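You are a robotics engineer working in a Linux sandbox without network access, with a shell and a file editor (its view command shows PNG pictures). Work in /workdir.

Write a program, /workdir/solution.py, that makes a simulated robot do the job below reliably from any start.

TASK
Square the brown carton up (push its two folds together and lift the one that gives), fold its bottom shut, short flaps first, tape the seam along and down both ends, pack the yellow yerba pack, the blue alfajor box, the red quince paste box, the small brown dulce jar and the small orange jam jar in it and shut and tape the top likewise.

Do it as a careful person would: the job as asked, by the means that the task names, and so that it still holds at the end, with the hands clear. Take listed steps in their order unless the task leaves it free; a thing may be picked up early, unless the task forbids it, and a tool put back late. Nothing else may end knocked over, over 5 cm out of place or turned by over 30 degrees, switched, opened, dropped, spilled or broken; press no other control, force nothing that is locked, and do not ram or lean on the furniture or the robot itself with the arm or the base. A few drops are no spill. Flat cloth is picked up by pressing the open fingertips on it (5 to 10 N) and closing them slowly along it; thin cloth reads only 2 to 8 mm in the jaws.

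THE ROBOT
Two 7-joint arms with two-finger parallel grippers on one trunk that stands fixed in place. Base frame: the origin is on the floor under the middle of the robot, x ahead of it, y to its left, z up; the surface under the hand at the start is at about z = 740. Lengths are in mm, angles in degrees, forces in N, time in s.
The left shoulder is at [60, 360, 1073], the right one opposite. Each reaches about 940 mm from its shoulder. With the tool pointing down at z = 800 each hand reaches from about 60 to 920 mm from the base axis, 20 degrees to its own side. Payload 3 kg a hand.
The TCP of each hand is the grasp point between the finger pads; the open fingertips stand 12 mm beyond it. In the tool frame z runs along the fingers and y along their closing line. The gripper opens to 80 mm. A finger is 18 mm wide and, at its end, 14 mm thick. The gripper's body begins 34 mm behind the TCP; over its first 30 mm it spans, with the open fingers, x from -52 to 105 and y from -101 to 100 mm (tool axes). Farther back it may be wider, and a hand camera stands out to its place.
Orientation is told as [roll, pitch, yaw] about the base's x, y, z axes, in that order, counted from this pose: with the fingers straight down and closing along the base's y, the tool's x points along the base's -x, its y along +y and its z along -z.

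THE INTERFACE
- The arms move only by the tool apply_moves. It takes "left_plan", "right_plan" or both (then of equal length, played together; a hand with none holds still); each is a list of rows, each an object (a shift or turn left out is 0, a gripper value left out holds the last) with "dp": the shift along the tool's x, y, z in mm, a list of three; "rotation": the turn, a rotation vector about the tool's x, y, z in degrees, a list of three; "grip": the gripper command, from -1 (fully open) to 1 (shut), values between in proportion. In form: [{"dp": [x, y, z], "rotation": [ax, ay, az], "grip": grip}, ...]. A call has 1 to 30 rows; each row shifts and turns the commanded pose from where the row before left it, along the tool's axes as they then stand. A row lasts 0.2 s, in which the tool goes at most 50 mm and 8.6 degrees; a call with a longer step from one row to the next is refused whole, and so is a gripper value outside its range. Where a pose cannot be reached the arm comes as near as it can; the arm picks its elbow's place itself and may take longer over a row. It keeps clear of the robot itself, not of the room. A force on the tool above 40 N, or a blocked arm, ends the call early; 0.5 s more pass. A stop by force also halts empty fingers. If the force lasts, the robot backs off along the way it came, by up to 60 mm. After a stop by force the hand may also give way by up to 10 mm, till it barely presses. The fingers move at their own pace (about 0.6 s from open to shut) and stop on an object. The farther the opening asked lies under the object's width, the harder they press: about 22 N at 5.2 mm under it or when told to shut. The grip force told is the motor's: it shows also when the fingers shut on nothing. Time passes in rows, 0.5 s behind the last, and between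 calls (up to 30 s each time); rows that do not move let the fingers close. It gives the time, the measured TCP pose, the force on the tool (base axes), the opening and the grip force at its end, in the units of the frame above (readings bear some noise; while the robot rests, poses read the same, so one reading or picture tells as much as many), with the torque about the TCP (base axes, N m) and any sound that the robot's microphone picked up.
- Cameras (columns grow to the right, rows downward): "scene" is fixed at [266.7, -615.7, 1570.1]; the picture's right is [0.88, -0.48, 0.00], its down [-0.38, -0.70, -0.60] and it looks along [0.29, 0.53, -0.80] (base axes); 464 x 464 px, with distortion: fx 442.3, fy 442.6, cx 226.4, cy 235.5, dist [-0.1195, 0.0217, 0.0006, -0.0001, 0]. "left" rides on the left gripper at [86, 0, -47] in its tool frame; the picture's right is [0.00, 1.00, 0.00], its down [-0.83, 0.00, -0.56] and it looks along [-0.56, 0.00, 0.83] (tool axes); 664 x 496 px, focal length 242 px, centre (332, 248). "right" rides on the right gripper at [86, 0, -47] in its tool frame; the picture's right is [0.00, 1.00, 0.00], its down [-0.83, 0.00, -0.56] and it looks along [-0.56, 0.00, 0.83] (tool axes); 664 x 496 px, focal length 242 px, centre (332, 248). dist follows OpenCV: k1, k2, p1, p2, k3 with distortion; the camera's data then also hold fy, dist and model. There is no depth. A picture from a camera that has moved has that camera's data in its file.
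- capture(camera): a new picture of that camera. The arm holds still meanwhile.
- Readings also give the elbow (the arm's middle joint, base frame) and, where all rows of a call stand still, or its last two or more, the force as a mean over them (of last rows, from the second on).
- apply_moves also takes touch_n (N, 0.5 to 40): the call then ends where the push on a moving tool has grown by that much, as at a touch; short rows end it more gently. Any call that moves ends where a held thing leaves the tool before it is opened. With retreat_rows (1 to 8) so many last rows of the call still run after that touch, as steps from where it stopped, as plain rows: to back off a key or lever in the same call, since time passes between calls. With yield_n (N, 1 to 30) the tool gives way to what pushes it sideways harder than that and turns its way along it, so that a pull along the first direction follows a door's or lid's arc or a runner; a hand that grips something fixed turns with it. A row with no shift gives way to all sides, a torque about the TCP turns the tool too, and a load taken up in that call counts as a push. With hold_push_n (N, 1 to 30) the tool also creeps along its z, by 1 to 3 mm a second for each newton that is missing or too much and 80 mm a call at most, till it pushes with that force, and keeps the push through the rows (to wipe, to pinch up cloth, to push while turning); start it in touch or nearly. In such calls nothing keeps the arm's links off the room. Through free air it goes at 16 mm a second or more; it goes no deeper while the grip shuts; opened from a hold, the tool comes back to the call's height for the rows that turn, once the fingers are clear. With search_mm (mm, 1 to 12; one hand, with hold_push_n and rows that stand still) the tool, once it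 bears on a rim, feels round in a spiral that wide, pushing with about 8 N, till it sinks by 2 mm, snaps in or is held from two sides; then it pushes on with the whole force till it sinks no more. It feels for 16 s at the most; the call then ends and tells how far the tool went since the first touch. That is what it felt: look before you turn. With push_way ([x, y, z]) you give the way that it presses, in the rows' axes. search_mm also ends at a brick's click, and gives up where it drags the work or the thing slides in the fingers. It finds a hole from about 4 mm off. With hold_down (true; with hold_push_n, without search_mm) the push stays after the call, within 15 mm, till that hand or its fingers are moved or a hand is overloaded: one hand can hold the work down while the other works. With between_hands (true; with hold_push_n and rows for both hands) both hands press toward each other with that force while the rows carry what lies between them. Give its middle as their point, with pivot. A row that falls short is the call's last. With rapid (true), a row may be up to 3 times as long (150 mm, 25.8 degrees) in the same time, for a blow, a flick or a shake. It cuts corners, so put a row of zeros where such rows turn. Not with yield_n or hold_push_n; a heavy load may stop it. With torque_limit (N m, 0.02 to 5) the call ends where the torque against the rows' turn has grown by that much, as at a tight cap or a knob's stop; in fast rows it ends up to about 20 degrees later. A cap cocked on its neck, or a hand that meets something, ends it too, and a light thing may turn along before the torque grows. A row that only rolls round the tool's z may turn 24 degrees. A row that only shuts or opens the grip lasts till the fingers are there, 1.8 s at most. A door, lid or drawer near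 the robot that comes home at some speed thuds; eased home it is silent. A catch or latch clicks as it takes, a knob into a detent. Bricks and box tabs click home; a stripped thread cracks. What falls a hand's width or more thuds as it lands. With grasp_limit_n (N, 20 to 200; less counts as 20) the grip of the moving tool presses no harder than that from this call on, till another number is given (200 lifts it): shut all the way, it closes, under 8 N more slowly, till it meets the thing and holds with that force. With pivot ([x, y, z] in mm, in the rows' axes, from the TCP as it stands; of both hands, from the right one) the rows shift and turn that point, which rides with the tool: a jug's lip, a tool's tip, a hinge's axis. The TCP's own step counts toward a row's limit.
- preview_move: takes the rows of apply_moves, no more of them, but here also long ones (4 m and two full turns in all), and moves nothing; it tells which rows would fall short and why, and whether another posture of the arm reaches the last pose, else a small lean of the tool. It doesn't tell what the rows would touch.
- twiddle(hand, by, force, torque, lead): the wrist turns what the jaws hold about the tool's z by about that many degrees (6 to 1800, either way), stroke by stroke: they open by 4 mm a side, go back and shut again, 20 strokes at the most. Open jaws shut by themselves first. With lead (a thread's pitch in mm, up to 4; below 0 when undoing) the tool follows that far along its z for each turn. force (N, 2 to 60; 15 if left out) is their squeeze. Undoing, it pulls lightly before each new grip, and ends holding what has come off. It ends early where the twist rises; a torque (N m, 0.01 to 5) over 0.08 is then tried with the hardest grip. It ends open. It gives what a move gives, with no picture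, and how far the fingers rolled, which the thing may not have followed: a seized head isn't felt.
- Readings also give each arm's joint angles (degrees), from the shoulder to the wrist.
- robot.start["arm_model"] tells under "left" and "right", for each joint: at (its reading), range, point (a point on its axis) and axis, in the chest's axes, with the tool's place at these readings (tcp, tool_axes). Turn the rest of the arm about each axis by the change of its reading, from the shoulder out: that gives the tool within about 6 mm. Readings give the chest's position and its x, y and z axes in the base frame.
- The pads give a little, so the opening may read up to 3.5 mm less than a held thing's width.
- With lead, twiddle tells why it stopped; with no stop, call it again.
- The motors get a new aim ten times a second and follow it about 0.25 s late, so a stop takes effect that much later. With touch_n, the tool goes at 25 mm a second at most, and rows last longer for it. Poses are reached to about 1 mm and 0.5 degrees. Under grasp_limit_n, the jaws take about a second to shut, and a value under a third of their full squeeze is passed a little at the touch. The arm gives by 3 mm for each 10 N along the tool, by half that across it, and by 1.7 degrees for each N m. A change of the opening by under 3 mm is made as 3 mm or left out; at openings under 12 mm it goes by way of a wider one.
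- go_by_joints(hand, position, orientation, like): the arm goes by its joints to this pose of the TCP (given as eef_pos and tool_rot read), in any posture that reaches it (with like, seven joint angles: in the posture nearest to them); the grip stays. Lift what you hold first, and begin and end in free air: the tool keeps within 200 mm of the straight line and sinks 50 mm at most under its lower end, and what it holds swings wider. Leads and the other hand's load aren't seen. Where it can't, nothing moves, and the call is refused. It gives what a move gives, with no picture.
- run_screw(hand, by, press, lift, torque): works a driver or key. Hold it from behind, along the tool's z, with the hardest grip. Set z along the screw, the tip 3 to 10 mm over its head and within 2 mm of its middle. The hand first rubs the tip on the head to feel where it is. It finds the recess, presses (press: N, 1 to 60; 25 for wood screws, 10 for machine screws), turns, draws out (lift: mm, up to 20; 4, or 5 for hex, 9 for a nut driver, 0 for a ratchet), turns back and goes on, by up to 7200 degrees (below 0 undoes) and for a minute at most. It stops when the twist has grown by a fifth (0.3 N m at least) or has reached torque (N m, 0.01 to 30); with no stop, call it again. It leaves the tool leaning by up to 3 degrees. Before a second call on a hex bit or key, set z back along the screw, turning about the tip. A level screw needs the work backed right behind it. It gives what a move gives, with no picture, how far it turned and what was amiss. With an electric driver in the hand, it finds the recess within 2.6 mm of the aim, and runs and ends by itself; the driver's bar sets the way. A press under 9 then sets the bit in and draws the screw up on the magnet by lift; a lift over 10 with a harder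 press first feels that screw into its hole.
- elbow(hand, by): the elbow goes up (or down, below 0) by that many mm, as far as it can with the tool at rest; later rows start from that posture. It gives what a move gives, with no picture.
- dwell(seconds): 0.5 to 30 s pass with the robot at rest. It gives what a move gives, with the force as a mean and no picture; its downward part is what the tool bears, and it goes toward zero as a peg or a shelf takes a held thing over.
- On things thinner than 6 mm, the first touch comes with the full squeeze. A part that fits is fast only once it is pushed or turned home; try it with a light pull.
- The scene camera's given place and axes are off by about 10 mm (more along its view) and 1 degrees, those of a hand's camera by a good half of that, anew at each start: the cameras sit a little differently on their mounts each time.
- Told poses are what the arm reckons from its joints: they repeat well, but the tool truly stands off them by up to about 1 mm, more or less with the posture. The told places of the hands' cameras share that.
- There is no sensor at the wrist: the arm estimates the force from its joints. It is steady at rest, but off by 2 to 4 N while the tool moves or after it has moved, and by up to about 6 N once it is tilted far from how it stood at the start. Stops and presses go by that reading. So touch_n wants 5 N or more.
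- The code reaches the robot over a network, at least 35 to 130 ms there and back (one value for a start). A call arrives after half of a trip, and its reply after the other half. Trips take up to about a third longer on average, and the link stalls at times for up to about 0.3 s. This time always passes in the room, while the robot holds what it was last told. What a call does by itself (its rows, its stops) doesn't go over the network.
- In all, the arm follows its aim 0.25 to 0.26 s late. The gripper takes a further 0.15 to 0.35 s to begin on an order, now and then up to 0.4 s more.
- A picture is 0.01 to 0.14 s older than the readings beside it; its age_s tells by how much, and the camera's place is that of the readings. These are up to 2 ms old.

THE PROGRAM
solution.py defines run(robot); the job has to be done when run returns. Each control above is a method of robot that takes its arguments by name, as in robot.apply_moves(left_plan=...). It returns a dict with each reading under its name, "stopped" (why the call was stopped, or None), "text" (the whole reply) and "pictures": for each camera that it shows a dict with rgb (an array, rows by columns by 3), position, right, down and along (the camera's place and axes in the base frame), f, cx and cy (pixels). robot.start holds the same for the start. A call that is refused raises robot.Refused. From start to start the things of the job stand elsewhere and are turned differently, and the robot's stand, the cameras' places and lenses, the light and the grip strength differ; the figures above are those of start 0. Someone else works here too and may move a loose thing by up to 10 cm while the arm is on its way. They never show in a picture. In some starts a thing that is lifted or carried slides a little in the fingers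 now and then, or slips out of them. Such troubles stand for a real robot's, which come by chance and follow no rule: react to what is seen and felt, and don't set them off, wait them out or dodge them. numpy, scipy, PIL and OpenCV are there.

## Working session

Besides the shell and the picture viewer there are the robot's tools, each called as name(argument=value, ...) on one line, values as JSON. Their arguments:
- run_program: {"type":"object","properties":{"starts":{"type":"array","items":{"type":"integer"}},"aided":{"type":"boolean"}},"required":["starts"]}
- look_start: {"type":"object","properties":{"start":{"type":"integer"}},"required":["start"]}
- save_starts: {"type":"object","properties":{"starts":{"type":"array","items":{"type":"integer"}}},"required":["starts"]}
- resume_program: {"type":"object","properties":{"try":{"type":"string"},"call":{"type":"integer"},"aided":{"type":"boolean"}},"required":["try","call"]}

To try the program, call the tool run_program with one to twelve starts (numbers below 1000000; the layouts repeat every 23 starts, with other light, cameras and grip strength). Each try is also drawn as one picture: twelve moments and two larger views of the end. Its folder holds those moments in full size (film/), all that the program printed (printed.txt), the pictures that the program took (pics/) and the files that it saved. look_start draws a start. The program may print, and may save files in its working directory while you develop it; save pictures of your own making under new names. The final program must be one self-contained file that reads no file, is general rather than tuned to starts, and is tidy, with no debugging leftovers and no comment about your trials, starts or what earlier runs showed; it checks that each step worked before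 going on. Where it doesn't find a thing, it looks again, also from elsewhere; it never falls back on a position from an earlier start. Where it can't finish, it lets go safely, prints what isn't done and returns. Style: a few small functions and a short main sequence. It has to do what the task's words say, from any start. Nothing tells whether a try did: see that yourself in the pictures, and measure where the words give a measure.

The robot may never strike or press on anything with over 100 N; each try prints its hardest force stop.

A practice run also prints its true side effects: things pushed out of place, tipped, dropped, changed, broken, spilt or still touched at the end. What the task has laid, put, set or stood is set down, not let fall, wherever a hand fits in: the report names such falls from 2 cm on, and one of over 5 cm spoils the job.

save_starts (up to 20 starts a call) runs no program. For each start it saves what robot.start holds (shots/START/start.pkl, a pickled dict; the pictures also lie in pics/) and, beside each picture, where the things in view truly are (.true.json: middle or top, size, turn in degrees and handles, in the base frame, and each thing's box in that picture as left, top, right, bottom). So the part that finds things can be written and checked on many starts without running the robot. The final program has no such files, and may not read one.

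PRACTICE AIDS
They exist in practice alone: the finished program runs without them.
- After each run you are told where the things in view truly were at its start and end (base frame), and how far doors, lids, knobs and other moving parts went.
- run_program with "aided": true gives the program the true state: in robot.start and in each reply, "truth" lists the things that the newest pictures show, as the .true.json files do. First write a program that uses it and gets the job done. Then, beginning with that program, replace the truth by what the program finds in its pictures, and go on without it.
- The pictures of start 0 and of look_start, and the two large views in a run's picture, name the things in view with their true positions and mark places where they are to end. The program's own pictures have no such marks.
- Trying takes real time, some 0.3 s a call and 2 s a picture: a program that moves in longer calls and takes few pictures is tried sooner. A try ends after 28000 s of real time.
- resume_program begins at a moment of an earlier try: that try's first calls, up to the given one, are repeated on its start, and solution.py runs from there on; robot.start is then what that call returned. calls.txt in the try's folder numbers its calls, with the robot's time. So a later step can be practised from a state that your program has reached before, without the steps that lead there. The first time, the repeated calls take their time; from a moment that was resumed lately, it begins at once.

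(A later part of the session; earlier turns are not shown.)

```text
truly, at the start (base frame, mm): brown carton middle [621.0, -280.0, 742.0], turned -86.0 degrees; yellow yerba pack middle [667.0, 82.0, 775.0], turned -128.0 degrees; brown carton inside top [577.0, -284.0, 823.0], turned -86.0 degrees; blue alfajor box middle [739.0, 25.0, 771.0], turned -128.0 degrees; red quince paste box middle [561.0, 166.0, 767.0], turned -128.0 degrees; small brown dulce jar middle [640.0, 169.0, 779.0], turned -128.0 degrees; small orange jam jar middle [576.0, 88.0, 779.0], turned -128.0 degrees; brown carton left wall middle [618.0, -240.0, 748.0], turned to 2.0 degrees (shut 90.0, open 0.0); brown carton left bottom flap middle [531.0, -247.0, 748.0], turned to 0.0 degrees (shut 90.0, open 0.0); brown carton front bottom flap middle [530.0, -287.0, 742.0], turned to 0.0 degrees (shut 90.0, open 0.0); brown carton back wall middle [633.0, -440.0, 751.0], turned to 178.0 degrees (shut 90.0, open 0.0); brown carton back bottom flap middle [542.0, -447.0, 751.0], turned to 0.0 degrees (shut 90.0, open 0.0); brown carton left top flap middle [705.0, -234.0, 748.0], turned to 0.0 degrees (shut 90.0, open 0.0); brown carton front top flap middle [712.0, -273.0, 742.0], turned to 0.0 degrees (shut 90.0, open 0.0); brown carton back top flap middle [725.0, -433.0, 751.0], turned to 0.0 degrees (shut 90.0, open 0.0); green parts tray middle [656.0, 90.0, 746.0], turned -128.0 degrees
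truly, at the end (base frame, mm): brown carton middle [524.0, -124.0, 792.0], turned 28.0 degrees; brown carton left top flap middle [493.0, -231.0, 839.0], turned to 89.9 degrees (shut 90.0, open 0.0); brown carton right top flap middle [638.0, -158.0, 839.0], turned to 89.9 degrees (shut 90.0, open 0.0); brown carton back top flap middle [587.0, -229.0, 843.0], turned to 90.1 degrees (shut 90.0, open 0.0); brown carton front top flap middle [543.0, -160.0, 843.0], turned to 90.2 degrees (shut 90.0, open 0.0); brown carton left wall middle [458.0, -252.0, 792.0], turned to 87.6 degrees (shut 90.0, open 0.0); brown carton right wall middle [673.0, -138.0, 792.0], turned to 87.6 degrees (shut 90.0, open 0.0); green parts tray middle [656.0, 90.0, 746.0], turned -128.0 degrees; brown carton back wall middle [606.0, -265.0, 792.0], turned to 92.4 degrees (shut 90.0, open 0.0); red tape gun middle [673.0, -657.0, 769.0], turned 23.0 degrees
truly, parts that move: brown carton left wall turns from 90 (shut) to 0 (open) degrees: 2 at the start, 2 to 134.3 on the way, 87.6 at the end; brown carton left bottom flap turns from 90 (shut) to 0 (open) degrees: 0 at the start, 0 to 165 on the way, 89.7 at the end; brown carton front bottom flap turns from 90 (shut) to 0 (open) degrees: 0 at the start, -0.2 to 90.3 on the way, 90 at the end; brown carton back wall turns from 90 (shut) to 0 (open) degrees: 178 at the start, 45.7 to 178 on the way, 92.4 at the end; brown carton back bottom flap turns from 90 (shut) to 0 (open) degrees: 0 at the start, 0 to 90.2 on the way, 90 at the end; brown carton left top flap turns from 90 (shut) to 0 (open) degrees: 0 at the start, -0.2 to 99.4 on the way, 89.9 at the end; brown carton front top flap turns from 90 (shut) to 0 (open) degrees: 0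 at the start, -65.1 to 90.2 on the way, 90.2 at the end; brown carton back top flap turns from 90 (shut) to 0 (open) degrees: 0 at the start, -66.5 to 90.1 on the way, 90.1 at the end
The carton is packed and taped.

start 6011: the program ran to its end; ended at 1104 s after 615 calls; force stops 0; side effects: none; picture: runs/119_start6011/film.png
truly, at the start (base frame, mm): brown carton middle [495.0, -171.0, 742.0], turned -89.0 degrees; yellow yerba pack middle [616.0, 177.0, 775.0], turned 124.0 degrees; brown carton inside top [450.0, -172.0, 823.0], turned -89.0 degrees; blue alfajor box middle [540.0, 125.0, 771.0], turned 124.0 degrees; red quince paste box middle [728.0, 252.0, 767.0], turned 124.0 degrees; small brown dulce jar middle [707.0, 175.0, 779.0], turned 124.0 degrees; small orange jam jar middle [650.0, 262.0, 779.0], turned 124.0 degrees; brown carton front top flap middle [586.0, -170.0, 742.0], turned to 0.0 degrees (shut 90.0, open 0.0); brown carton back top flap middle [588.0, -330.0, 751.0], turned to 0.0 degrees (shut 90.0, open 0.0); brown carton left top flap middle [582.0, -130.0, 748.0], turned to 0.0 degrees (shut 90.0, open 0.0); brown carton back wall middle [497.0, -331.0, 751.0], turned to 178.0 degrees (shut 90.0, open 0.0); brown carton left wall middle [494.0, -131.0, 748.0], turned to 2.0 degrees (shut 90.0, open 0.0); brown carton front bottom flap middle [403.0, -172.0, 742.0], turned to 0.0 degrees (shut 90.0, open 0.0); brown carton left bottom flap middle [407.0, -132.0, 748.0], turned to 0.0 degrees (shut 90.0, open 0.0); brown carton back bottom flap middle [405.0, -332.0, 751.0], turned to 0.0 degrees (shut 90.0, open 0.0); green parts tray middle [627.0, 184.0, 746.0], turned 124.0 degrees
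truly, at the end (base frame, mm): brown carton middle [488.0, -86.0, 792.0], turned 35.0 degrees; brown carton right top flap middle [605.0, -105.0, 839.0], turned to 89.8 degrees (shut 90.0, open 0.0); brown carton left top flap middle [470.0, -197.0, 839.0], turned to 89.8 degrees (shut 90.0, open 0.0); brown carton front top flap middle [511.0, -119.0, 843.0], turned to 90.1 degrees (shut 90.0, open 0.0); brown carton back top flap middle [564.0, -183.0, 843.0], turned to 90.1 degrees (shut 90.0, open 0.0); brown carton left wall middle [438.0, -221.0, 792.0], turned to 87.6 degrees (shut 90.0, open 0.0); brown carton right wall middle [637.0, -81.0, 792.0], turned to 87.6 degrees (shut 90.0, open 0.0); brown carton back wall middle [587.0, -216.0, 792.0], turned to 92.4 degrees (shut 90.0, open 0.0); green parts tray middle [627.0, 184.0, 746.0], turned 124.0 degrees; red tape gun middle [583.0, -527.0, 769.0], turned 7.0 degrees
truly, parts that move: brown carton front top flap turns from 90 (shut) to 0 (open) degrees: 0 at the start, -65.1 to 90.1 on the way, 90.1 at the end; brown carton back top flap turns from 90 (shut) to 0 (open) degrees: 0 at the start, -66.2 to 90.1 on the way, 90.1 at the end; brown carton left top flap turns from 90 (shut) to 0 (open) degrees: 0 at the start, 0 to 97.4 on the way, 89.8 at the end; brown carton back wall turns from 90 (shut) to 0 (open) degrees: 178 at the start, 46.3 to 178 on the way, 92.4 at the end; brown carton left wall turns from 90 (shut) to 0 (open) degrees: 2 at the start, 2 to 133.7 on the way, 87.6 at the end; brown carton front bottom flap turns from 90 (shut) to 0 (open) degrees: 0 at the start, 0 to 90.3 on the way, 90 at the end; brown carton left bottom flap turns from 90 (shut) to 0 (open) degrees: 0 at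 the start, 0 to 164.8 on the way, 89.7 at the end; brown carton back bottom flap turns from 90 (shut) to 0 (open) degrees: 0 at the start, 0 to 90.2 on the way, 90 at the end
The carton is packed and taped.

start 6012: the program ran to its end; ended at 1051 s after 639 calls; force stops 0; side effects: none; picture: runs/119_start6012/film.png
truly, at the start (base frame, mm): brown carton middle [413.0, -166.0, 742.0], turned -80.0 degrees; yellow yerba pack middle [558.0, 169.0, 775.0], turned 101.0 degrees; brown carton inside top [370.0, -174.0, 823.0], turned -80.0 degrees; blue alfajor box middle [468.0, 151.0, 771.0], turned 101.0 degrees; red quince paste box middle [690.0, 196.0, 767.0], turned 101.0 degrees; small brown dulce jar middle [642.0, 133.0, 779.0], turned 101.0 degrees; small orange jam jar middle [621.0, 235.0, 779.0], turned 101.0 degrees; carton leaflet middle [721.0, -227.0, 873.0], turned -84.0 degrees; brown carton back top flap middle [532.0, -306.0, 751.0], turned to 0.0 degrees (shut 90.0, open 0.0); brown carton back wall middle [443.0, -323.0, 751.0], turned to 178.0 degrees (shut 90.0, open 0.0); brown carton front top flap middle [503.0, -149.0, 742.0], turned to 0.0 degrees (shut 90.0, open 0.0); green parts tray middle [571.0, 172.0, 746.0], turned 101.0 degrees; brown carton right wall middle [450.0, -362.0, 745.0], turned to 2.0 degrees (shut 90.0, open 0.0); brown carton left top flap middle [492.0, -110.0, 748.0], turned to 0.0 degrees (shut 90.0, open 0.0); brown carton left wall middle [406.0, -126.0, 748.0], turned to 2.0 degrees (shut 90.0, open 0.0); brown carton back bottom flap middle [353.0, -339.0, 751.0], turned to 0.0 degrees (shut 90.0, open 0.0)
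truly, at the end (base frame, mm): brown carton middle [390.0, -79.0, 792.0], turned 49.0 degrees; brown carton right top flap middle [509.0, -70.0, 839.0], turned to 90.0 degrees (shut 90.0, open 0.0); brown carton left top flap middle [400.0, -190.0, 839.0], turned to 90.0 degrees (shut 90.0, open 0.0); brown carton right wall middle [534.0, -38.0, 792.0], turned to 87.6 degrees (shut 90.0, open 0.0); brown carton left wall middle [374.0, -222.0, 792.0], turned to 87.6 degrees (shut 90.0, open 0.0); brown carton front top flap middle [421.0, -105.0, 843.0], turned to 90.3 degrees (shut 90.0, open 0.0); brown carton back top flap middle [487.0, -154.0, 843.0], turned to 90.3 degrees (shut 90.0, open 0.0); green parts tray middle [571.0, 172.0, 746.0], turned 101.0 degrees; brown carton back wall middle [518.0, -181.0, 792.0], turned to 92.4 degrees (shut 90.0, open 0.0); red tape gun middle [423.0, -581.0, 769.0], turned 15.0 degrees; carton leaflet middle [721.0, -227.0, 873.0], turned -84.0 degrees
truly, parts that move: brown carton back top flap turns from 90 (shut) to 0 (open) degrees: 0 at the start, -66.4 to 90.3 on the way, 90.3 at the end; brown carton back wall turns from 90 (shut) to 0 (open) degrees: 178 at the start, 46 to 178 on the way, 92.4 at the end; brown carton front top flap turns from 90 (shut) to 0 (open) degrees: 0 at the start, -65.6 to 90.3 on the way, 90.3 at the end; brown carton right wall turns from 90 (shut) to 0 (open) degrees: 2 at the start, 2 to 134 on the way, 87.6 at the end; brown carton left top flap turns from 90 (shut) to 0 (open) degrees: 0 at the start, 0 to 99.3 on the way, 90 at the end; brown carton left wall turns from 90 (shut) to 0 (open) degrees: 2 at the start, 2 to 134 on the way, 87.6 at the end; brown carton back bottom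 flap turns from 90 (shut) to 0 (open) degrees: 0 at the start, 0 to 90.3 on the way, 90 at the end; brown carton right bottom flap turns from 90 (shut) to 0 (open) degrees: -0 at the start, -0 to 168.2 on the way, 89.7 at the end
The carton is packed and taped.
```

```bash
cd /workdir/dev; cat vf.py; python3 vf.py /tmp/v2.png '119_*'; python3 -c "
from PIL import Image; print(Image.open('/tmp/v2.png').size)"
```

```text
import sys,glob,json,os,numpy as np
from PIL import Image,ImageDraw
ds=sorted(sum([glob.glob(f'/workdir/runs/{p}') for p in sys.argv[2:]],[]))
S=210
W=Image.new('RGB',(S*10,S*((len(ds)+1)//2)))
for k,d in enumerate(ds):
    P=[(int(os.path.basename(f).split('_')[0]),f.split('_')[-1][:-4],f) for f in glob.glob(d+'/pics/*.png') if 'scene' not in f]
    P.sort(); P=[p for p in P if p[0]>0]; C=[int(l.split()[0]) for l in open(d+'/calls.txt') if 'capture' in l]; assert len(C)==len(P),(len(C),len(P))
    pairs=[i for i in range(len(P)-1) if P[i][1]=='left' and P[i+1][1]=='right' and C[i+1]==C[i]+1]
    inpair=set(pairs)|{i+1 for i in pairs}
    singles=[i for i in range(len(P)) if i not in inpair]
    firstL=[i for i in singles if P[i][1]=='left'][0]
    guns=[i for i in singles if P[i][1]=='right' and i<firstL]
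    after=[i for i in pairs if i>guns[-1]]
    b=after[1]
    lastL=[i for i in singles if P[i][1]=='left'][-1]
    pk=[i for i in pairs if i>lastL][0]
    t=pairs[-1]
    for c,i in enumerate((b,b+1,pk,t,t+1)):
        im=Image.open(P[i][2]).convert('RGB'); im=im.crop((142,60,522,440)) if c==2 else im.crop((182,110,482,410))
        im=im.resize((S,S),Image.LANCZOS)
        if c!=2: im=im.rotate(180)
        if c==0: ImageDraw.Draw(im).text((3,3),d.split('start')[-1],fill='cyan')
        W.paste(im,(((k%2)*5+c)*S,(k//2)*S))
W.save(sys.argv[1])
(2100, 1260)
```

View /tmp/v2.png

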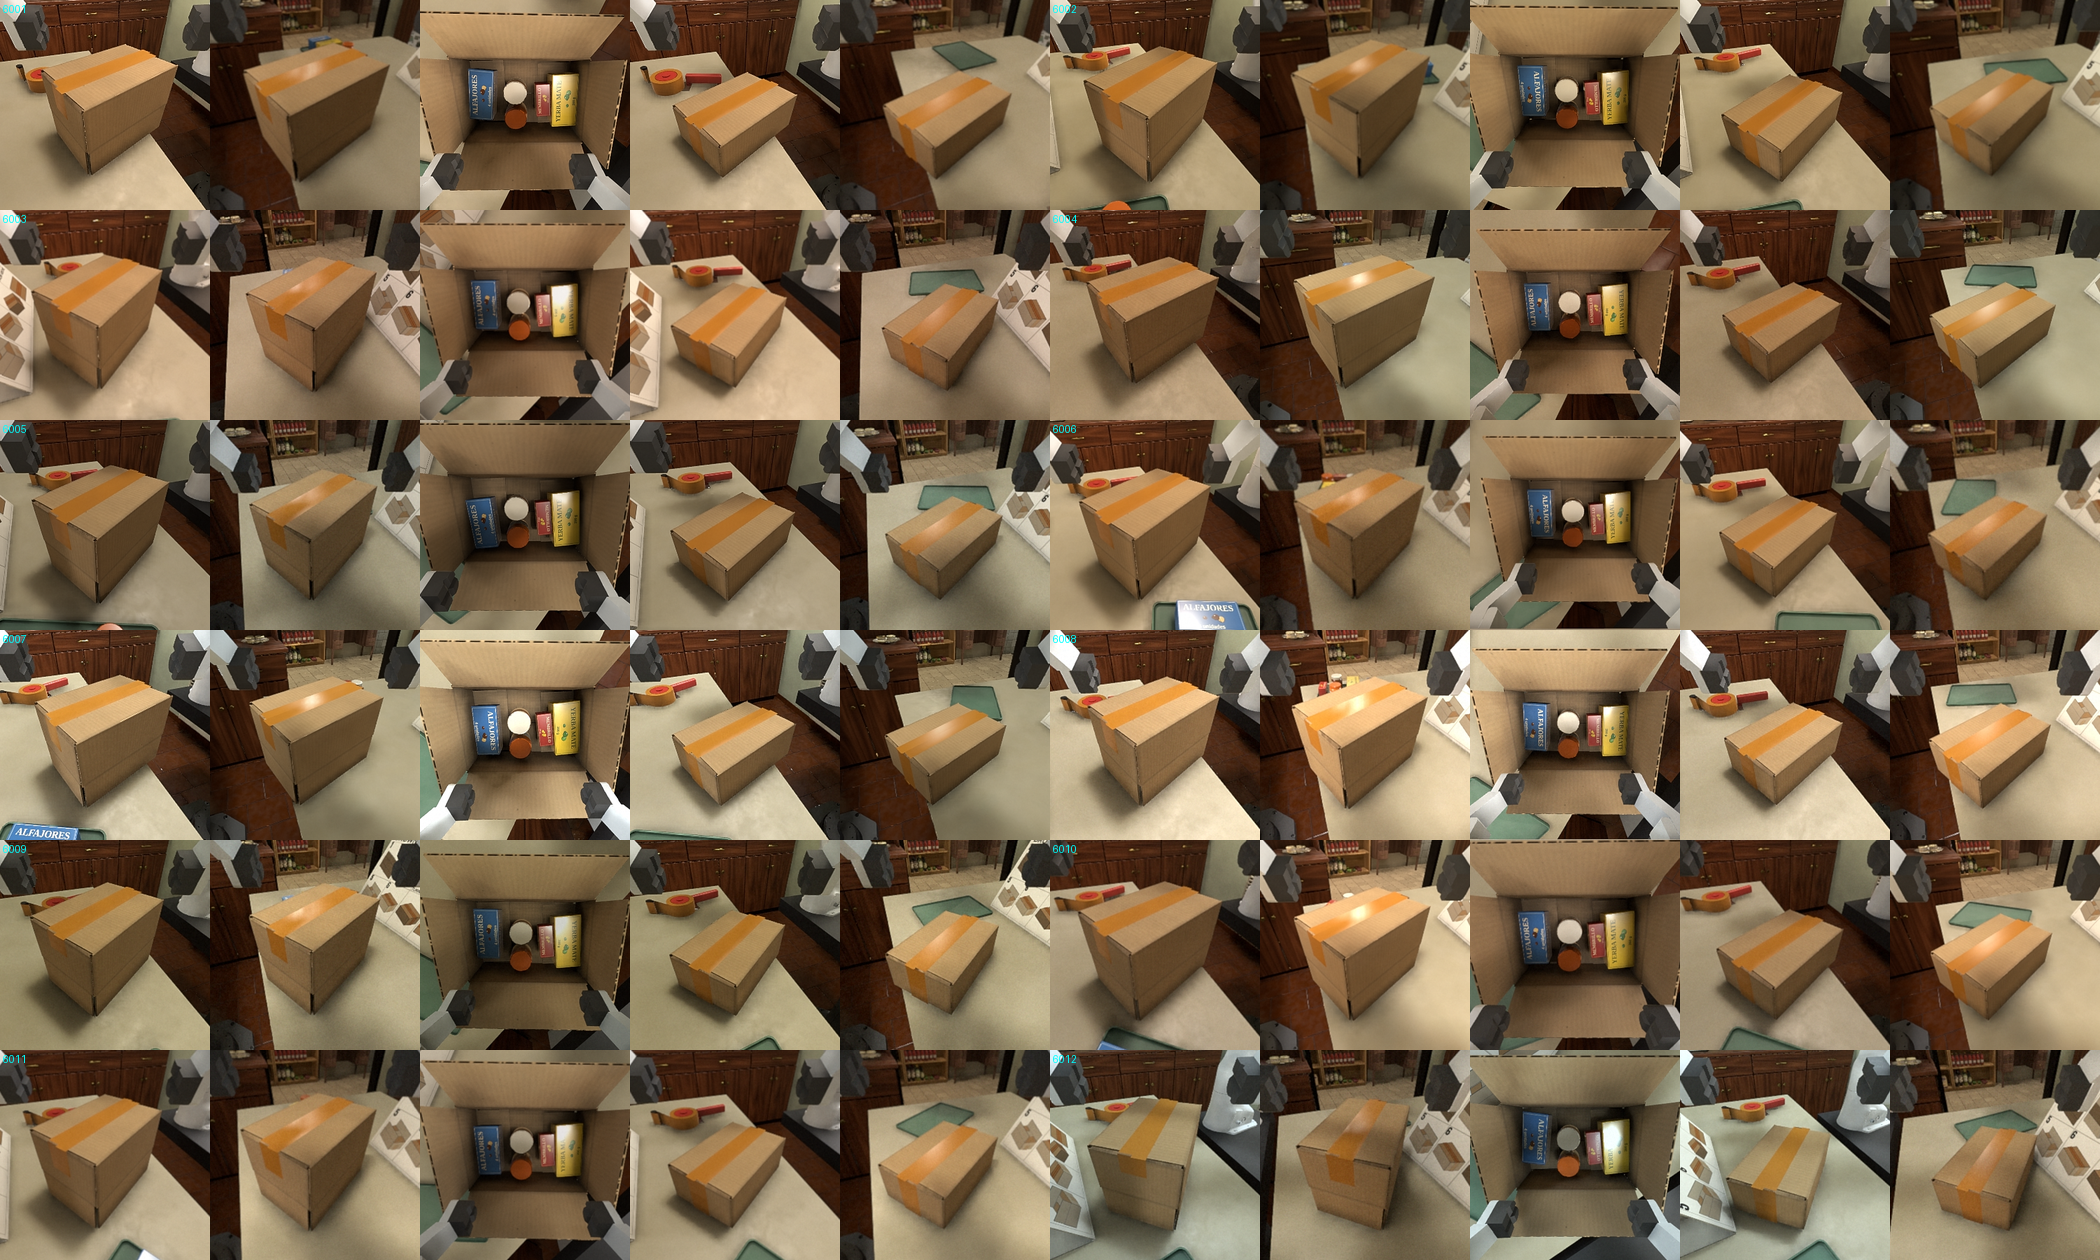

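```bash
cd /workdir/dev; d=/workdir/runs/119_start6008; ls $d/pics/*.png | xargs -n1 basename | tr '\n' ' '; cat $d/printed.txt; cat mont.py; grep -n "def tape_shows\|def taped\|no tape holds" src/*.py
```

```text
000_left.png 000_right.png 000_scene.png 007_left.png 008_right.png 018_left.png 019_right.png 027_left.png 028_right.png 039_left.png 040_right.png 049_left.png 050_right.png 057_left.png 058_right.png 068_left.png 069_right.png 076_left.png 077_right.png 091_left.png 092_right.png 099_left.png 100_right.png 113_left.png 114_right.png 121_left.png 122_right.png 143_left.png 144_right.png 155_left.png 156_right.png 182_left.png 183_right.png 194_left.png 195_right.png 212_left.png 213_right.png 224_left.png 225_right.png 239_left.png 240_right.png 248_left.png 249_right.png 260_left.png 261_right.png 267_right.png 281_left.png 282_right.png 324_left.png 325_right.png 332_left.png 333_right.png 340_left.png 341_right.png 357_left.png 358_right.png 363_left.png 364_right.png 370_left.png 371_right.png 378_left.png 379_right.png 387_right.png 398_left.png 399_right.png 438_left.png 439_right.png 445_left.png 446_right.png 453_left.png 454_right.png 470_left.png 471_right.png 476_left.png 477_right.png 483_left.png 484_right.png 491_left.png 492_right.png 500_right.png 511_left.png 512_right.png 550_left.png 551_right.png 562_left.png 563_right.png 576_left.png 577_right.png 586_left.png 587_right.png 609_left.png 610_right.png 619_left.png 620_right.png 634_left.png 635_right.png 642_left.png 643_right.png 654_left.png 655_right.png 659_left.png 677_left.png 678_right.png 685_left.png 713_left.png 714_right.png 722_left.png 739_left.png 740_right.png 749_left.png 750_right.png 758_left.png 759_right.png 766_left.png 767_right.png 776_left.png 777_right.png 784_left.png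 785_right.png 791_left.png 792_right.png 797_left.png 816_left.png 817_right.png 827_left.png 846_left.png 847_right.png 857_left.png 876_left.png 877_right.png 885_left.png 886_right.png 894_left.png 895_right.png 920_left.png 921_right.png 926_right.png 938_left.png 939_right.png 975_left.png 976_right.png Trying to tape the bottom: no tape holds the flaps along the seam and down both ends.
Trying to tape the bottom: no tape holds the flaps along the seam and down both ends.
Trying to pack the quince box: stopped in row 5 (left hand): the held thing left the tool; the commanded pose is now the measured one.
The carton is packed and taped.
import sys,glob,os
from PIL import Image,ImageDraw
out,d=sys.argv[1:3]; fs=[glob.glob(f'/workdir/runs/{d}/pics/{n}_*.png')[0] for n in sys.argv[3:]]
c=min(4,len(fs)); w,h=498,372
W=Image.new('RGB',(w*c,h*((len(fs)+c-1)//c)))
for k,f in enumerate(fs):
    im=Image.open(f).convert('RGB').resize((w,h),Image.LANCZOS).rotate(180); ImageDraw.Draw(im).text((3,3),os.path.basename(f),fill='cyan'); W.paste(im,(k%c*w,k//c*h))
W.save(out)
src/f_steps.py:303:        require(is_taped(scene, height), 'no tape holds the flaps along the seam and down both ends')
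```

```bash
cd /workdir/dev; python3 mont.py /tmp/m.png 119_start6008 281 282 324 325 332 333 340 341 398 399 438 439 511 512 550 551; sed -n 235,330p src/f_steps.py; grep -n "def is_taped" -A32 src/*.py
```

```text
def recover_gun(scene):
    """Looks where and how the gun has landed after leaving the fingers, and lays it so that it can be taken."""
    for _ in range(4):
        upright = tape_gun()
        gun, _ = scene.identify([upright, tape_gun(overturned=True)])
        if gun is upright and ease(scene, fetching_strokes(gun.pose), gun) > 0:
            gun.home, scene.gun = scene.gun.home, gun
            return
        lay_back(scene, gun, scene.gun.home)
    raise Trouble('the tape gun does not stay on its plate')


def fetch_gun(scene, height):
    if scene.gun.home is not None:
        recover_gun(scene)
    gun, then = scene.gun, at(scene.carton.pose, taping_strokes(height))
    poses, = hover(scene, gun, 'right', lambda: [joined(fetching_strokes(gun.pose))['right']], 55, then)
    pick_up(scene, gun, 'right', poses, 21, GUN_BALLS, 200)


def tape_shares(views, pose, height):
    """How much of the seam, and of the way down the near and the far end, is redder than the card on both sides."""
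    def redder(view, line):
        rgb = pick(view.smooth, view.project(apply(pose, line[:, None] + box([0], (-44, 0, 44), [0])))) + 0.01
        red = np.log(rgb[..., 0] / rgb[..., 1])
        return red[:, 1] - red[:, ::2].max(1) > 0.05

    def share(line, normal):
        facing = [view for view in views if (apply(inv(pose), view.pose[:3, 3]) - line[0]) @ normal > 0]
        return np.mean(np.any([redder(view, line) for view in facing], 0))

    ends = [share(box([124 * side], [0], range(height - 30, height - 3, 2)), (side, 0, 0)) for side in (-1, 1)]
    return [share(box(range(-114, 115, 3), [0], [height + 4]), (0, 0, 1)), *ends]


def lay_tape(scene, height):
    """One strip; the left hand keeps the flaps down and the carton in its place."""
    rig, carton = scene.rig, scene.carton
    strokes = at(carton.pose, taping_strokes(height))
    scene.reach(strokes, 80)
    rig.follow(strokes[1:3])
    press = max(30 - rig.reply['right_grip_force'], 0) / 2                      # a weak grip gives way more
    require(any('rip' in rig.follow(at(carton.pose, taping_strokes(height, press + more)[3:5])) for more in (0, 4, 8)),
            'the tape does not stick')
    rig.follow(strokes[5:6])
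    rig.move(strokes[6][1], strokes[6][0], touch_n=7)
    longer = rig.pose['right'][2, 3] - strokes[6][1]['right'][0][2, 3] - 9.5     # the touch tells how the gun is held
    rig.follow(at(carton.pose, taping_strokes(height, press, longer))[7:])
    carton.shape = 90, 90, 90, 90


def is_taped(scene, height):
    """Whether tape holds the flaps shut, along the seam and down both ends. Glare can hide it in some views."""
    carton, views = scene.carton, scene.expect()
    for turn in (0, -35, 25) if min(carton.shape[:2]) > 78 else ():
        views += scene.watch(carton, turn=turn) if turn else []
        seam, *ends = tape_shares(views, carton.pose, height)
        if seam > 0.93 and min(ends) > 0.7:
            return True
    return False


def tape(scene, height):
    """Tapes the upper flaps, unless an earlier attempt has done so, and puts the gun back."""
    if min(scene.carton.shape[:2]) <= 78 or not is_taped(scene, height):
        fetch_gun(scene, height)
        lay_tape(scene, height)
        put_back(scene, 'right')
        require(is_taped(scene, height), 'no tape holds the flaps along the seam and down both ends')
    elif scene.gun.home is not None:            # it has slipped out on its way back
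        fetch_gun(scene, height)
        put_back(scene, 'right')


def shift_for_flip(scene):
    """Brings the taped carton to where both hands can turn it over."""
    carton = scene.carton
    places = scatter((max(scene.edge + 102, 420), max(scene.edge + 150, 600)), (-260, -100), (-10, 20))
    places[0] = *carton.pose[:2, 3], heading(carton.pose)
    costs = 0.02 * norm(places[:, :2] - places[0, :2]) + 0.15 * np.maximum(scene.edge + 145 - places[:, 0], 0)
    walls, centre = skin(carton.model(*carton.shape)[:1]), shift(0, 0, BOTTOM_UP / 2)
    room = swept([raised(centre, 78) @ ry(turn) @ inv(centre) for turn in range(0, 181, 30)], walls)
    site = scene.choose_site(places, costs + 4 * (np.arange(len(places)) > 0), [flipping_strokes()], room, walls)
    if apart(site, carton.pose) > 8:
        strokes = easiest(scene, [shifting_strokes(carton.pose, site, diagonal, camera)
                                  for diagonal in (1, -1) for camera in (0, 180)], carton)
        scene.reach(strokes, 80)
        scene.rig.follow(strokes)
        scene.expect(site)
        require(apart(carton.pose, site) < 30, 'the carton has not followed the hands')


def flip(scene):
    carton = scene.carton
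    carry(scene, at(carton.pose, flipping_strokes()), 50)
    views = scene.expect(None, standing(UPRIGHT), (0, 0, 0, 0))
src/f_steps.py:286:def is_taped(scene, height):
src/f_steps.py-287-    """Whether tape holds the flaps shut, along the seam and down both ends. Glare can hide it in some views."""
src/f_steps.py-288-    carton, views = scene.carton, scene.expect()
src/f_steps.py-289-    for turn in (0, -35, 25) if min(carton.shape[:2]) > 78 else ():
src/f_steps.py-290-        views += scene.watch(carton, turn=turn) if turn else []
src/f_steps.py-291-        seam, *ends = tape_shares(views, carton.pose, height)
src/f_steps.py-292-        if seam > 0.93 and min(ends) > 0.7:
src/f_steps.py-293-            return True
src/f_steps.py-294-    return False
src/f_steps.py-295-
src/f_steps.py-296-
src/f_steps.py-297-def tape(scene, height):
src/f_steps.py-298-    """Tapes the upper flaps, unless an earlier attempt has done so, and puts the gun back."""
src/f_steps.py-299-    if min(scene.carton.shape[:2]) <= 78 or not is_taped(scene, height):
src/f_steps.py-300-        fetch_gun(scene, height)
src/f_steps.py-301-        lay_tape(scene, height)
src/f_steps.py-302-        put_back(scene, 'right')
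src/f_steps.py-303-        require(is_taped(scene, height), 'no tape holds the flaps along the seam and down both ends')
src/f_steps.py-304-    elif scene.gun.home is not None:            # it has slipped out on its way back
src/f_steps.py-305-        fetch_gun(scene, height)
src/f_steps.py-306-        put_back(scene, 'right')
src/f_steps.py-307-
src/f_steps.py-308-
src/f_steps.py-309-def shift_for_flip(scene):
src/f_steps.py-310-    """Brings the taped carton to where both hands can turn it over."""
src/f_steps.py-311-    carton = scene.carton
src/f_steps.py-312-    places = scatter((max(scene.edge + 102, 420), max(scene.edge + 150, 600)), (-260, -100), (-10, 20))
src/f_steps.py-313-    places[0] = *carton.pose[:2, 3], heading(carton.pose)
src/f_steps.py-314-    costs = 0.02 * norm(places[:, :2] - places[0, :2]) + 0.15 * np.maximum(scene.edge + 145 - places[:, 0], 0)
src/f_steps.py-315-    walls, centre = skin(carton.model(*carton.shape)[:1]), shift(0, 0, BOTTOM_UP / 2)
src/f_steps.py-316-    room = swept([raised(centre, 78) @ ry(turn) @ inv(centre) for turn in range(0, 181, 30)], walls)
src/f_steps.py-317-    site = scene.choose_site(places, costs + 4 * (np.arange(len(places)) > 0), [flipping_strokes()], room, walls)
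src/f_steps.py-318-    if apart(site, carton.pose) > 8:
```

View /tmp/m.png

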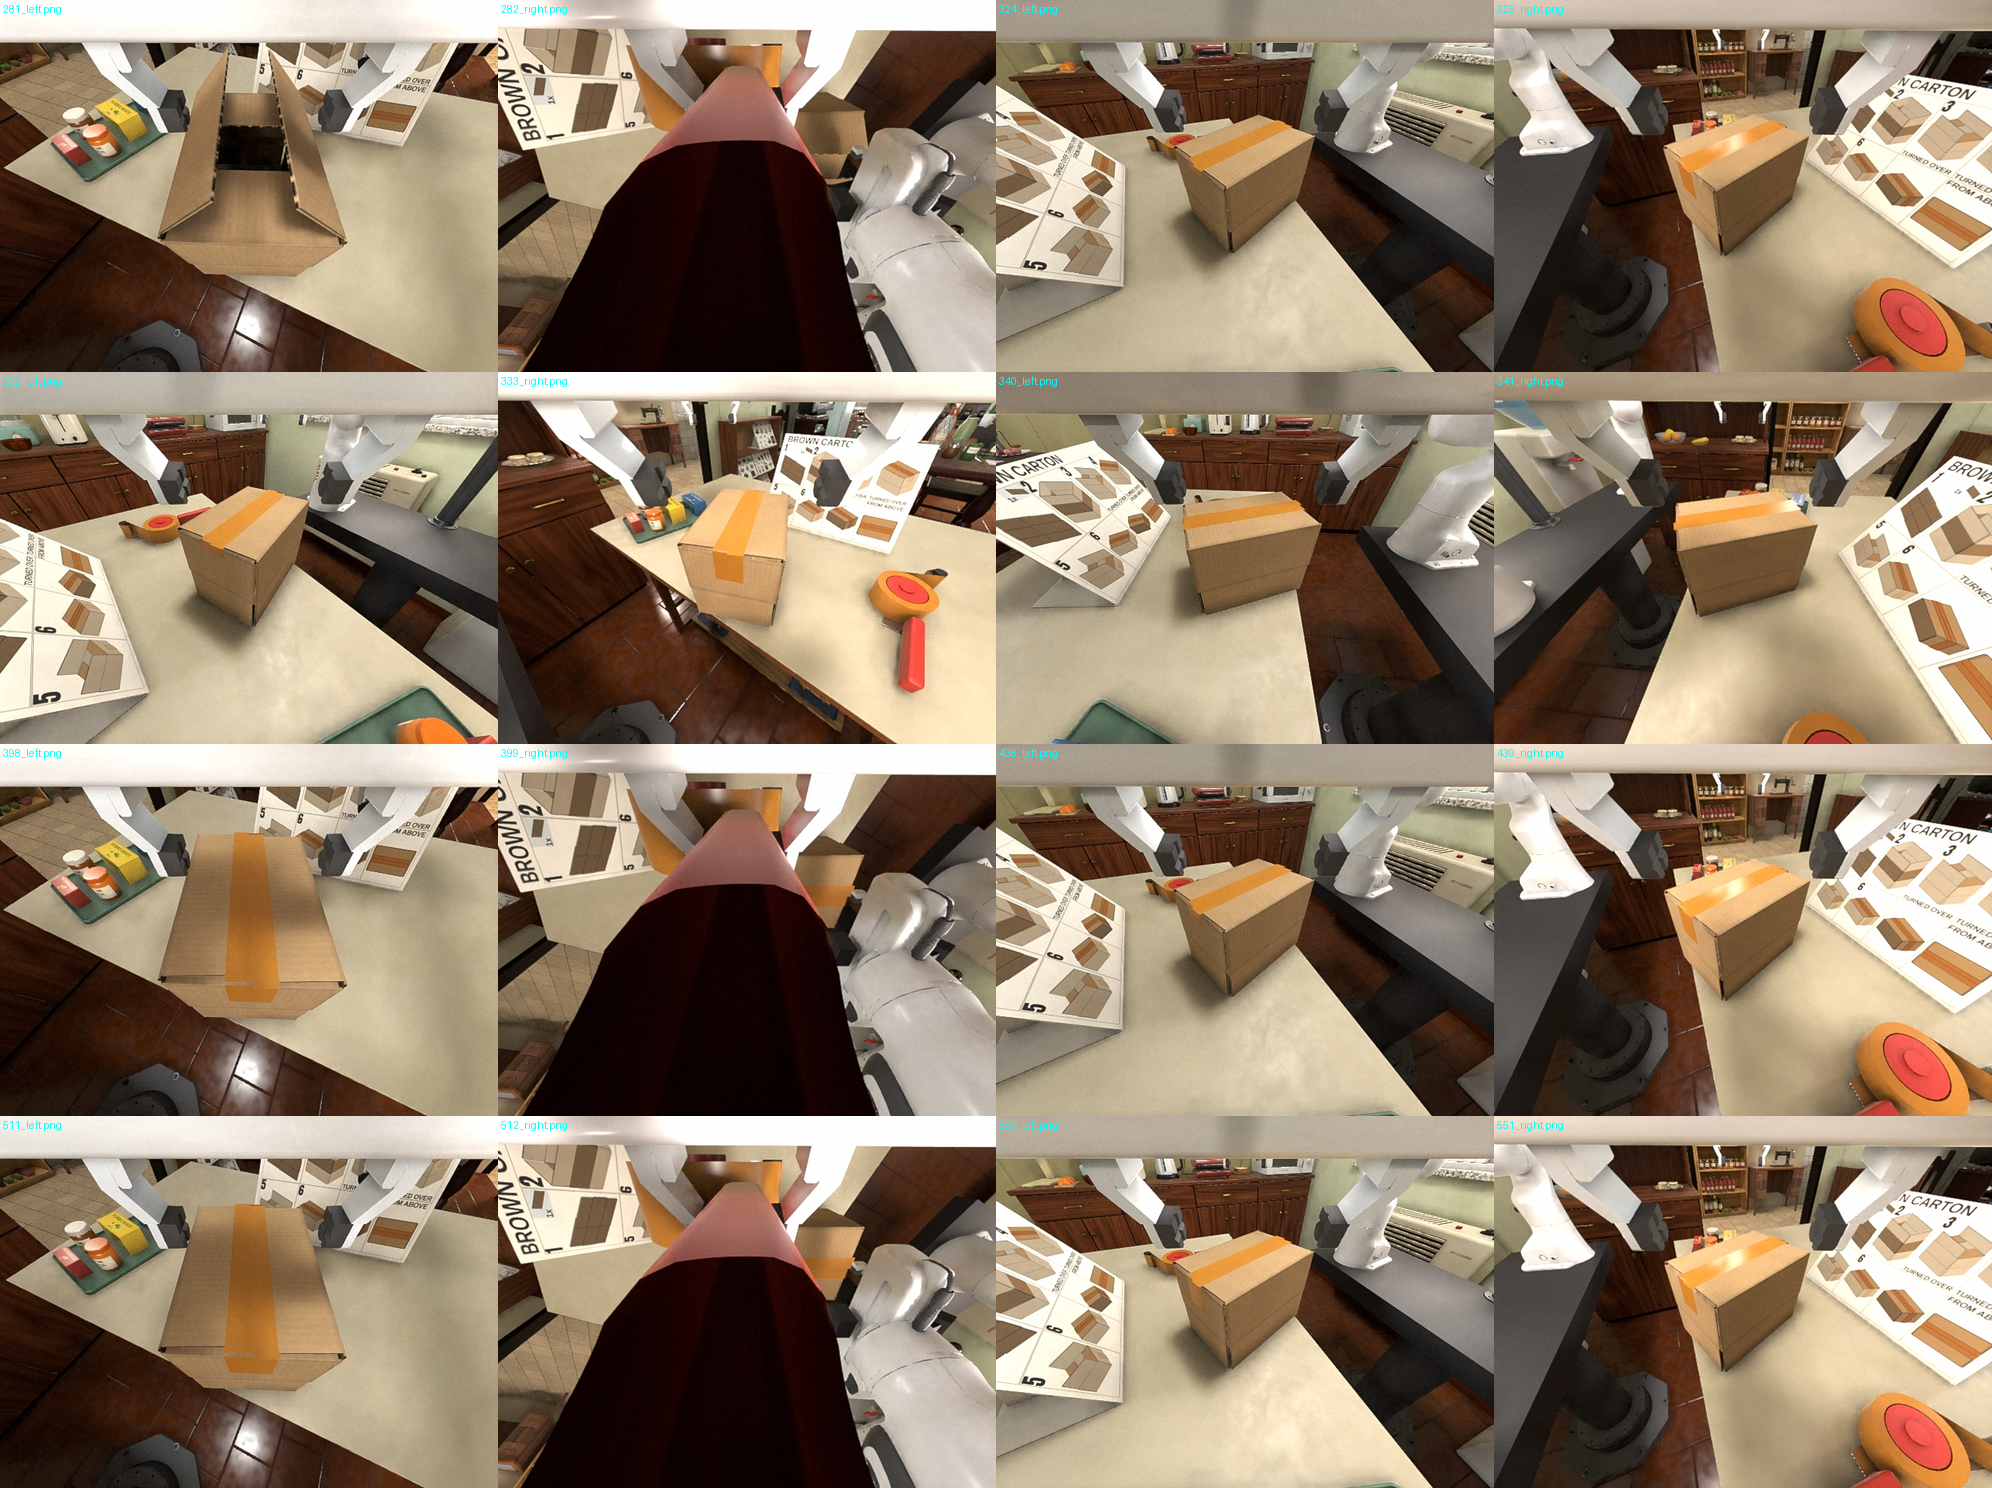

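```bash
cd /workdir/dev; d=/workdir/runs/119_start6008; ls $d; grep -n "capture" $d/calls.txt | sed -n 44,50p; sed -n 268,305p $d/calls.txt | cut -c1-260; grep -n "def taping_strokes" -A40 src/e_plans.py
```

```text
calls.txt
film
film.png
pics
printed.txt
solution.py
246:246 383.6 s capture
247:247 383.6 s capture
285:285 471.7 s capture
286:286 471.8 s capture
292:292 478.4 s capture
293:293 478.5 s capture
300:300 487.3 s capture
268 445.1 s apply_moves
269 449.9 s apply_moves
270 452.0 s apply_moves
271 453.2 s apply_moves
272 454.3 s apply_moves
273 455.5 s apply_moves
274 457.6 s apply_moves
275 458.8 s apply_moves
276 460.3 s go_by_joints
277 461.8 s go_by_joints
278 463.2 s go_by_joints
279 464.9 s go_by_joints
280 466.3 s go_by_joints
281 468.0 s go_by_joints
282 469.4 s go_by_joints
283 470.9 s go_by_joints
284 471.6 s apply_moves
285 471.7 s capture
286 471.8 s capture
287 473.0 s apply_moves
288 474.6 s go_by_joints
289 476.1 s go_by_joints
290 477.6 s go_by_joints
291 478.4 s apply_moves
292 478.4 s capture
293 478.5 s capture
294 479.3 s apply_moves
295 481.1 s go_by_joints
296 482.8 s go_by_joints
297 484.5 s go_by_joints
298 486.3 s go_by_joints
299 487.0 s apply_moves
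300 487.3 s capture
301 487.3 s capture
302 488.9 s dwell
303 489.6 s apply_moves
304 490.8 s apply_moves
305 491.6 s apply_moves
215:def taping_strokes(height, press=0, longer=0):
216-    """The gun's roller goes up the far end, along the seam and down the near end, where the blade cuts the tape.
217-
218-    On the ends the aim goes ever deeper, because the handle gives way in the fingers. The open left fingertips
219-    hold both long flaps down: first ahead of the gun and then, having let it by, behind it.
220-    """
221-    def gun(*stations):
222-        return {'right': [shift(x, 0, height + 3.75 + z) @ ry(90 - tilt) @ from_roller for x, z, tilt in stations]}
223-
224-    def hold(*stations):
225-        return {'left': [shift(x, y, height + z) @ DOWN for x, y, z in stations]}
226-
227-    from_roller = rx(90) @ shift(-141.5 - longer, 50.5, -29) @ GUN_GRASP
228-    return [*at(shift(-90, -150, 30), [(25, gun((150, 40, 0)))]),
229-            (25, hold((-80, 0, 100), (-80, 0, 70))), (8, hold((-80, 0, 7.75))),
230-            (20, gun((150, 40, 0), (150, -42, 0))), (6, gun((126 - press, -42, 0), (118 - press, -6, 0))),
231-            (5, gun((118, 5, 0), (117, 21, 0), (108, 21, 0))), (1.5, gun((108, 2, 0))),
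232-            (8, hold((-80, 0, 7.75))), (8, gun((102, 9.5, 0), (40, 9.5, 0))),
233-            (20, hold((-80, 0, 55), (-80, 0, 100), (-60, 190, 110))), (10, gun((-90, 8.5, 30), (-112, 5, 55))),
234-            (25, hold((60, 190, 110), (60, 50, 60), (60, 0, 35))), (8, hold((60, 0, 7.75))),
235-            (5, gun((-124, 5, 62), (-140, 3, 65), (-138, -8, 65))),
236-            (6, gun((press - 122, -12, 65), (press - 114, -40, 65))), (4, gun((press - 113, -42, 45))),
237-            (10, gun((-165, -40, 42), (-175, 30, 42))), (20, hold((60, 0, 35), (40, 60, 100)))]
238-
239-
240-# where each good is let down (x, tilt); how it may be held (y, pitch, side); from where to where the shut fingers then
241-# shove it (x, z, tilt), and how far they open to press it against the end
242-BOX_HOLDS = ((-8, 12, -1), (-8, 12, 1), (0, 25, -1), (0, 25, 1))
243-PACKING = {'yerba pack': ((-38, -22), BOX_HOLDS, ((0, 46, 0), (-12, 46, -8)), 80),
244-           'alfajor box': ((24, 10), ((-16, 8, -1), *BOX_HOLDS), ((-24, 51, -10), (14, 56, 0)), 64),
245-           'quince box': ((-24, -10), BOX_HOLDS, ((10, 41, 0), (-12, 41, 0)), 0),
246-           'dulce jar': ((12, 0), ((15, 18, -1), (-15, 6, 1)), (), 0),
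247-           'jam jar': ((12, 0), ((-44, -8, -1), (-44, -16, -1)), (), 0)}
248-# the holds for pushing the alfajor box, by side; it may creep sideways on an inner flap's edge, so it gets several
249-ALFAJOR_PUSHES = {-1: ((2, 17, -1), (-16, 8, -1), (-38, -8, -1)), 1: ((-16, 8, 1), (2, 17, 1))}
250-GRIP_DEPTH = 5
251-LIFT = shift(-20, 10, 110)          # up from the tray, and a little towards the left shoulder
252-
253-
254-def slot(x, z, tilt, y, pitch, side):
255-    """The left hand in the carton, closing along it; its camera is to the side, and the tilt swings the tips to x."""
```

```bash
cd /workdir/dev; grep -n "^def attempt" -B2 -A75 src/f_steps.py; cat src/x_dev.py; cat b.sh; cat variant.txt | head -30
```

```text
import json, pickle, base64, time, traceback
np.set_printoptions(suppress=True, precision=1, linewidth=200)
TRUE = {'carton': 'brown carton', 'leaflet': 'carton leaflet', 'tape gun': 'red tape gun', 'tray': 'green parts tray', 'yerba pack': 'yellow yerba pack', 'alfajor box': 'blue alfajor box',
        'quince box': 'red quince paste box', 'dulce jar': 'small brown dulce jar', 'jam jar': 'small orange jam jar'}
LOG = open('log.txt', 'w')
def log(*a): print(*a, file=LOG, flush=True)
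class Spy:
    def __init__(self, robot, n):
        self.r, self.start, self.Refused, self.n, self.T, self.seen, self.pics = robot, robot.start, robot.Refused, n, {}, {}, {}
        self.note(robot.start); self.fmax = 0
    def note(self, rep):
        self.last = rep; self.grip = rep.get('right_grip_force', getattr(self, 'grip', 0))
        for t in rep.get('truth', []): self.T[t['name']] = t; self.seen[t['name']] = self.n
    def __getattr__(self, name):
        def call(**k):
            self.n += 1
            try: rep = getattr(self.r, name)(**k)
            except self.Refused as e: log('REFUSED', self.n, name, str(e)[:200], {a: np.round(b).tolist() for a, b in k.items() if a in ('position', 'like')}); raise
            self.note(rep)
            if name == 'capture': self.pics[self.n] = dict(self.T)
            else:
                f = [np.round(rep[h + '_wrist_force']).astype(int).tolist() for h in HANDS]; self.fmax = max(self.fmax, *norm(np.array(f)))
                heard = [l for l in rep['text'].splitlines() if l.startswith('heard')]
                log(' ', self.n, name[:5], *[str(np.round(rep[h + '_joint angles']).astype(int).tolist()).replace(' ', '') for h in HANDS if h + '_plan' in k and name == 'apply_moves'], ''.join(h[0] for h in HANDS if h + '_plan' in k) or k.get('hand', ''), *[str(x).replace(' ', '') for x in f], rep['left_opening'], rep['right_opening'], (rep['stopped'] or '')[:150], *heard)
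            return rep
        return call
def flaps(T):
    return ' '.join(n.split()[3][0].upper() + n.split()[2][0] + f"{t['now']:.0f}" for n, t in sorted(T.items(), key=lambda i: i[0].split()[::-1]) if n.startswith('brown carton') and n.endswith('flap') and 'now' in t) + \
        ''.join(f" w{t['now']:.0f}" for n, t in T.items() if n == 'brown carton left wall' and 'now' in t)
_spot, _find = Scene.spot, Scene.recognise
Scene.qs = []
def spot(self, thing, views, anywhere):
    RECORDS.append(dict(dump(self, 0), name=thing.name, anywhere=anywhere, truth=dict(self.rig.robot.T), seen=dict(self.rig.robot.seen), views=[v.tag for v in views]))
    r = _spot(self, thing, views, anywhere); self.qs.append(round(float(r[2]), 2)); return r
RECORDS, _look = [], Scene.look
def look(self, hand):
    v = _look(self, hand); v.tag = (len(self.rig.robot.pics), hand, cv2.imencode('.png', v.robot)[1].tobytes()); return v
Scene.look = look
def find(self, thing, views):
    self.qs = []; spy = self.rig.robot
    try: return _find(self, thing, views)
    finally:
        t = spy.T.get(TRUE[thing.name]); err = ''
        if t and thing.pose is not None:
            d = apply(inv(thing.pose), t['centre'])[:2]; a = wrap(t['yaw'] - heading(thing.pose), 180)
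            if thing.name == 'carton':
                if thing.model is tube_parts: a = wrap(a + 90, 180)
                else:
                    w = [apply(inv(thing.pose), spy.T[n]['centre'])[:2] for n in ('brown carton', 'brown carton back wall', 'brown carton left wall', 'brown carton right wall') if spy.n - spy.seen.get(n, -9) < 2]
                    d = np.mean([p - np.sign(p) * ([0, 81.75] if abs(p[1]) > abs(p[0]) else [121.75, 0]) for p in w], 0) if w else d
            err = f"err {d} {0 if 'jar' in thing.name else a:.1f}" + (f" age{spy.n - spy.seen[t['name']]}" if spy.n - spy.seen[t['name']] > 1 else '')
        log('F', spy.n, thing.name, None if thing.pose is None else np.round([*thing.pose[:2, 3], heading(thing.pose)]), np.round(thing.shape) if len(thing.shape) else '', self.qs, err, flaps(spy.T) if thing.name == 'carton' else '')
Scene.spot, Scene.recognise = spot, find
_cs = Scene.choose_site
def cs(self, *a):
    s = _cs(self, *a); log('SITE', np.round([*s[:2, 3], heading(s)])); return s
Scene.choose_site = cs
_move = Rig.move
def _loud_move(self, plan, *a, **k):
    try: return _move(self, plan, *a, **k)
    except Trouble: log('TROUBLE', [l[:260] for l in self.reply['text'].splitlines() if 'short' in l or 'stop' in l][:2], self.q['left'].round(), self.q['right'].round(), [np.round(self.gaps(h, self.q[h][None], [])).ravel().tolist() for h in HANDS]); raise
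Rig.move = _loud_move
def dump(scene, k):
    return dict(k=k, n=scene.rig.robot.n, edge=scene.edge, left=None if scene.table is None else int(scene.table[:, 1].max()) + 6, cams={h: (c.mount, c.gain) for h, c in scene.cameras.items()}, things={n: (t.pose if t.on_table or n == 'carton' else None, t.shape) for n, t in scene.things.items()},
                last={n: t.pose for n, t in scene.things.items()}, height=None if scene.carton.model is tube_parts else scene.carton.model(0, 0, 0, 0)[0][:, 2].max(), aim=scene.rig.aim)
def restore(scene, S):
    scene.edge, scene.top = S['edge'], TABLE; scene.rig.aim = S['aim']; left = S.get('left', 400)
    scene.table = box(range(scene.edge, scene.edge + 800, 6), range(left - 1200, left, 6), [TABLE])
    for h, c in scene.cameras.items(): c.mount, c.gain = S['cams'][h]
    for n, t in scene.things.items(): t.pose, t.shape = S['things'][n]; t.on_table = t.pose is not None
    if S['height']: scene.carton.model = standing(int(S['height']))
def logged(f):
    def g(*a):
        r = f(*a); log('V', f.__name__, np.round(np.array(r, float), 2).tolist()); return r
    return g
tape_shares, seen_inside, edge_contrast = logged(tape_shares), logged(seen_inside), logged(edge_contrast)
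def in_hand(rig):
    if not IN_HAND: return
    spy = rig.robot; spy.capture(camera='right'); t = spy.T['red tape gun']; G = inv(rig.pose['right'] @ inv(GUN_GRASP))
    log('G', spy.n, apply(G, t['centre']) - [0, 0, 29], apply(G, t['handles'][0]) - [-93, -17, 29], 'grip', spy.grip)
_follow = Rig.follow
def follow(self, strokes):
    heard = _follow(self, strokes)
    if len(self.load['right']) and any('right' in plan for _, plan in strokes): in_hand(self)
    return heard
Rig.follow = follow
_reach = Scene.reach
def reach(self, *a):
    self.qs = []; _reach(self, *a); log('R', self.qs)
Scene.reach = reach
RESUME, LAST, IN_HAND = None, 99, True
def run(robot):
    S = RESUME and pickle.loads(base64.b64decode(RESUME))
    spy = Spy(robot, S['n'] if S else 0); scene = Scene(Rig(spy)); t0 = time.time()
    if S: restore(scene, S)
    def loud(step):
        def f(*a):
            try: step(*a)
            except Trouble as e: log('RETRY', spy.n, e); raise
        return f
    try:
        for k, (name, step, *details) in enumerate(STEPS):
            if S and k < S['k']: continue
            if k > LAST: break
            pickle.dump(dump(scene, k), open(f'state{k}.pkl', 'wb')); log('STEP', k, name, spy.n); spy.fmax = 0
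            require(succeeds(scene, name, loud(step), *details), 'gave up')
            log('DONE', k, f'fmax {spy.fmax:.0f}')
        print('all done', spy.n, round(time.time() - t0))
    except Exception as e:
        log('FAILED', '' if isinstance(e, Trouble) else traceback.format_exc()[-900:]); print('failed at', name, spy.n, repr(e)[:200])
        for c in ('left', 'right', 'scene'): spy.capture(camera=c)
    open('npics.txt', 'w').write(str(len(spy.pics)))
    pickle.dump(RECORDS, open('records.pkl', 'wb'))
_ts = taping_strokes
def taping_strokes(height, press=0, longer=0):
    if longer or press: log('L', press, round(longer, 1))
    return _ts(height, press, longer)
_take = take
def take(scene, thing):
    h = _take(scene, thing); log('H', thing.name, h, scene.rig.opening['left']); return h
#!/bin/bash
# b.sh [run step [last]] : dev build, optionally resuming
cd /workdir/dev/src; cat a_base.py b_cam.py c_things.py d_scene.py e_plans.py f_steps.py x_dev.py > /workdir/solution.py
if [ -n "$1" ] && [ "$1" != "-" ]; then f=$(ls -d /workdir/runs/$1*)/state$2.pkl; echo "RESUME = '$(base64 -w0 $f)'" >> /workdir/solution.py; python3 -c "import pickle;print('$(basename $(dirname $f))','call',pickle.load(open('$f','rb'))['n'])"; fi
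if [ -n "$3" ]; then echo "LAST = $3" >> /workdir/solution.py; fi
python3 -c "compile(open('/workdir/solution.py').read(),'s','exec')"
3
```

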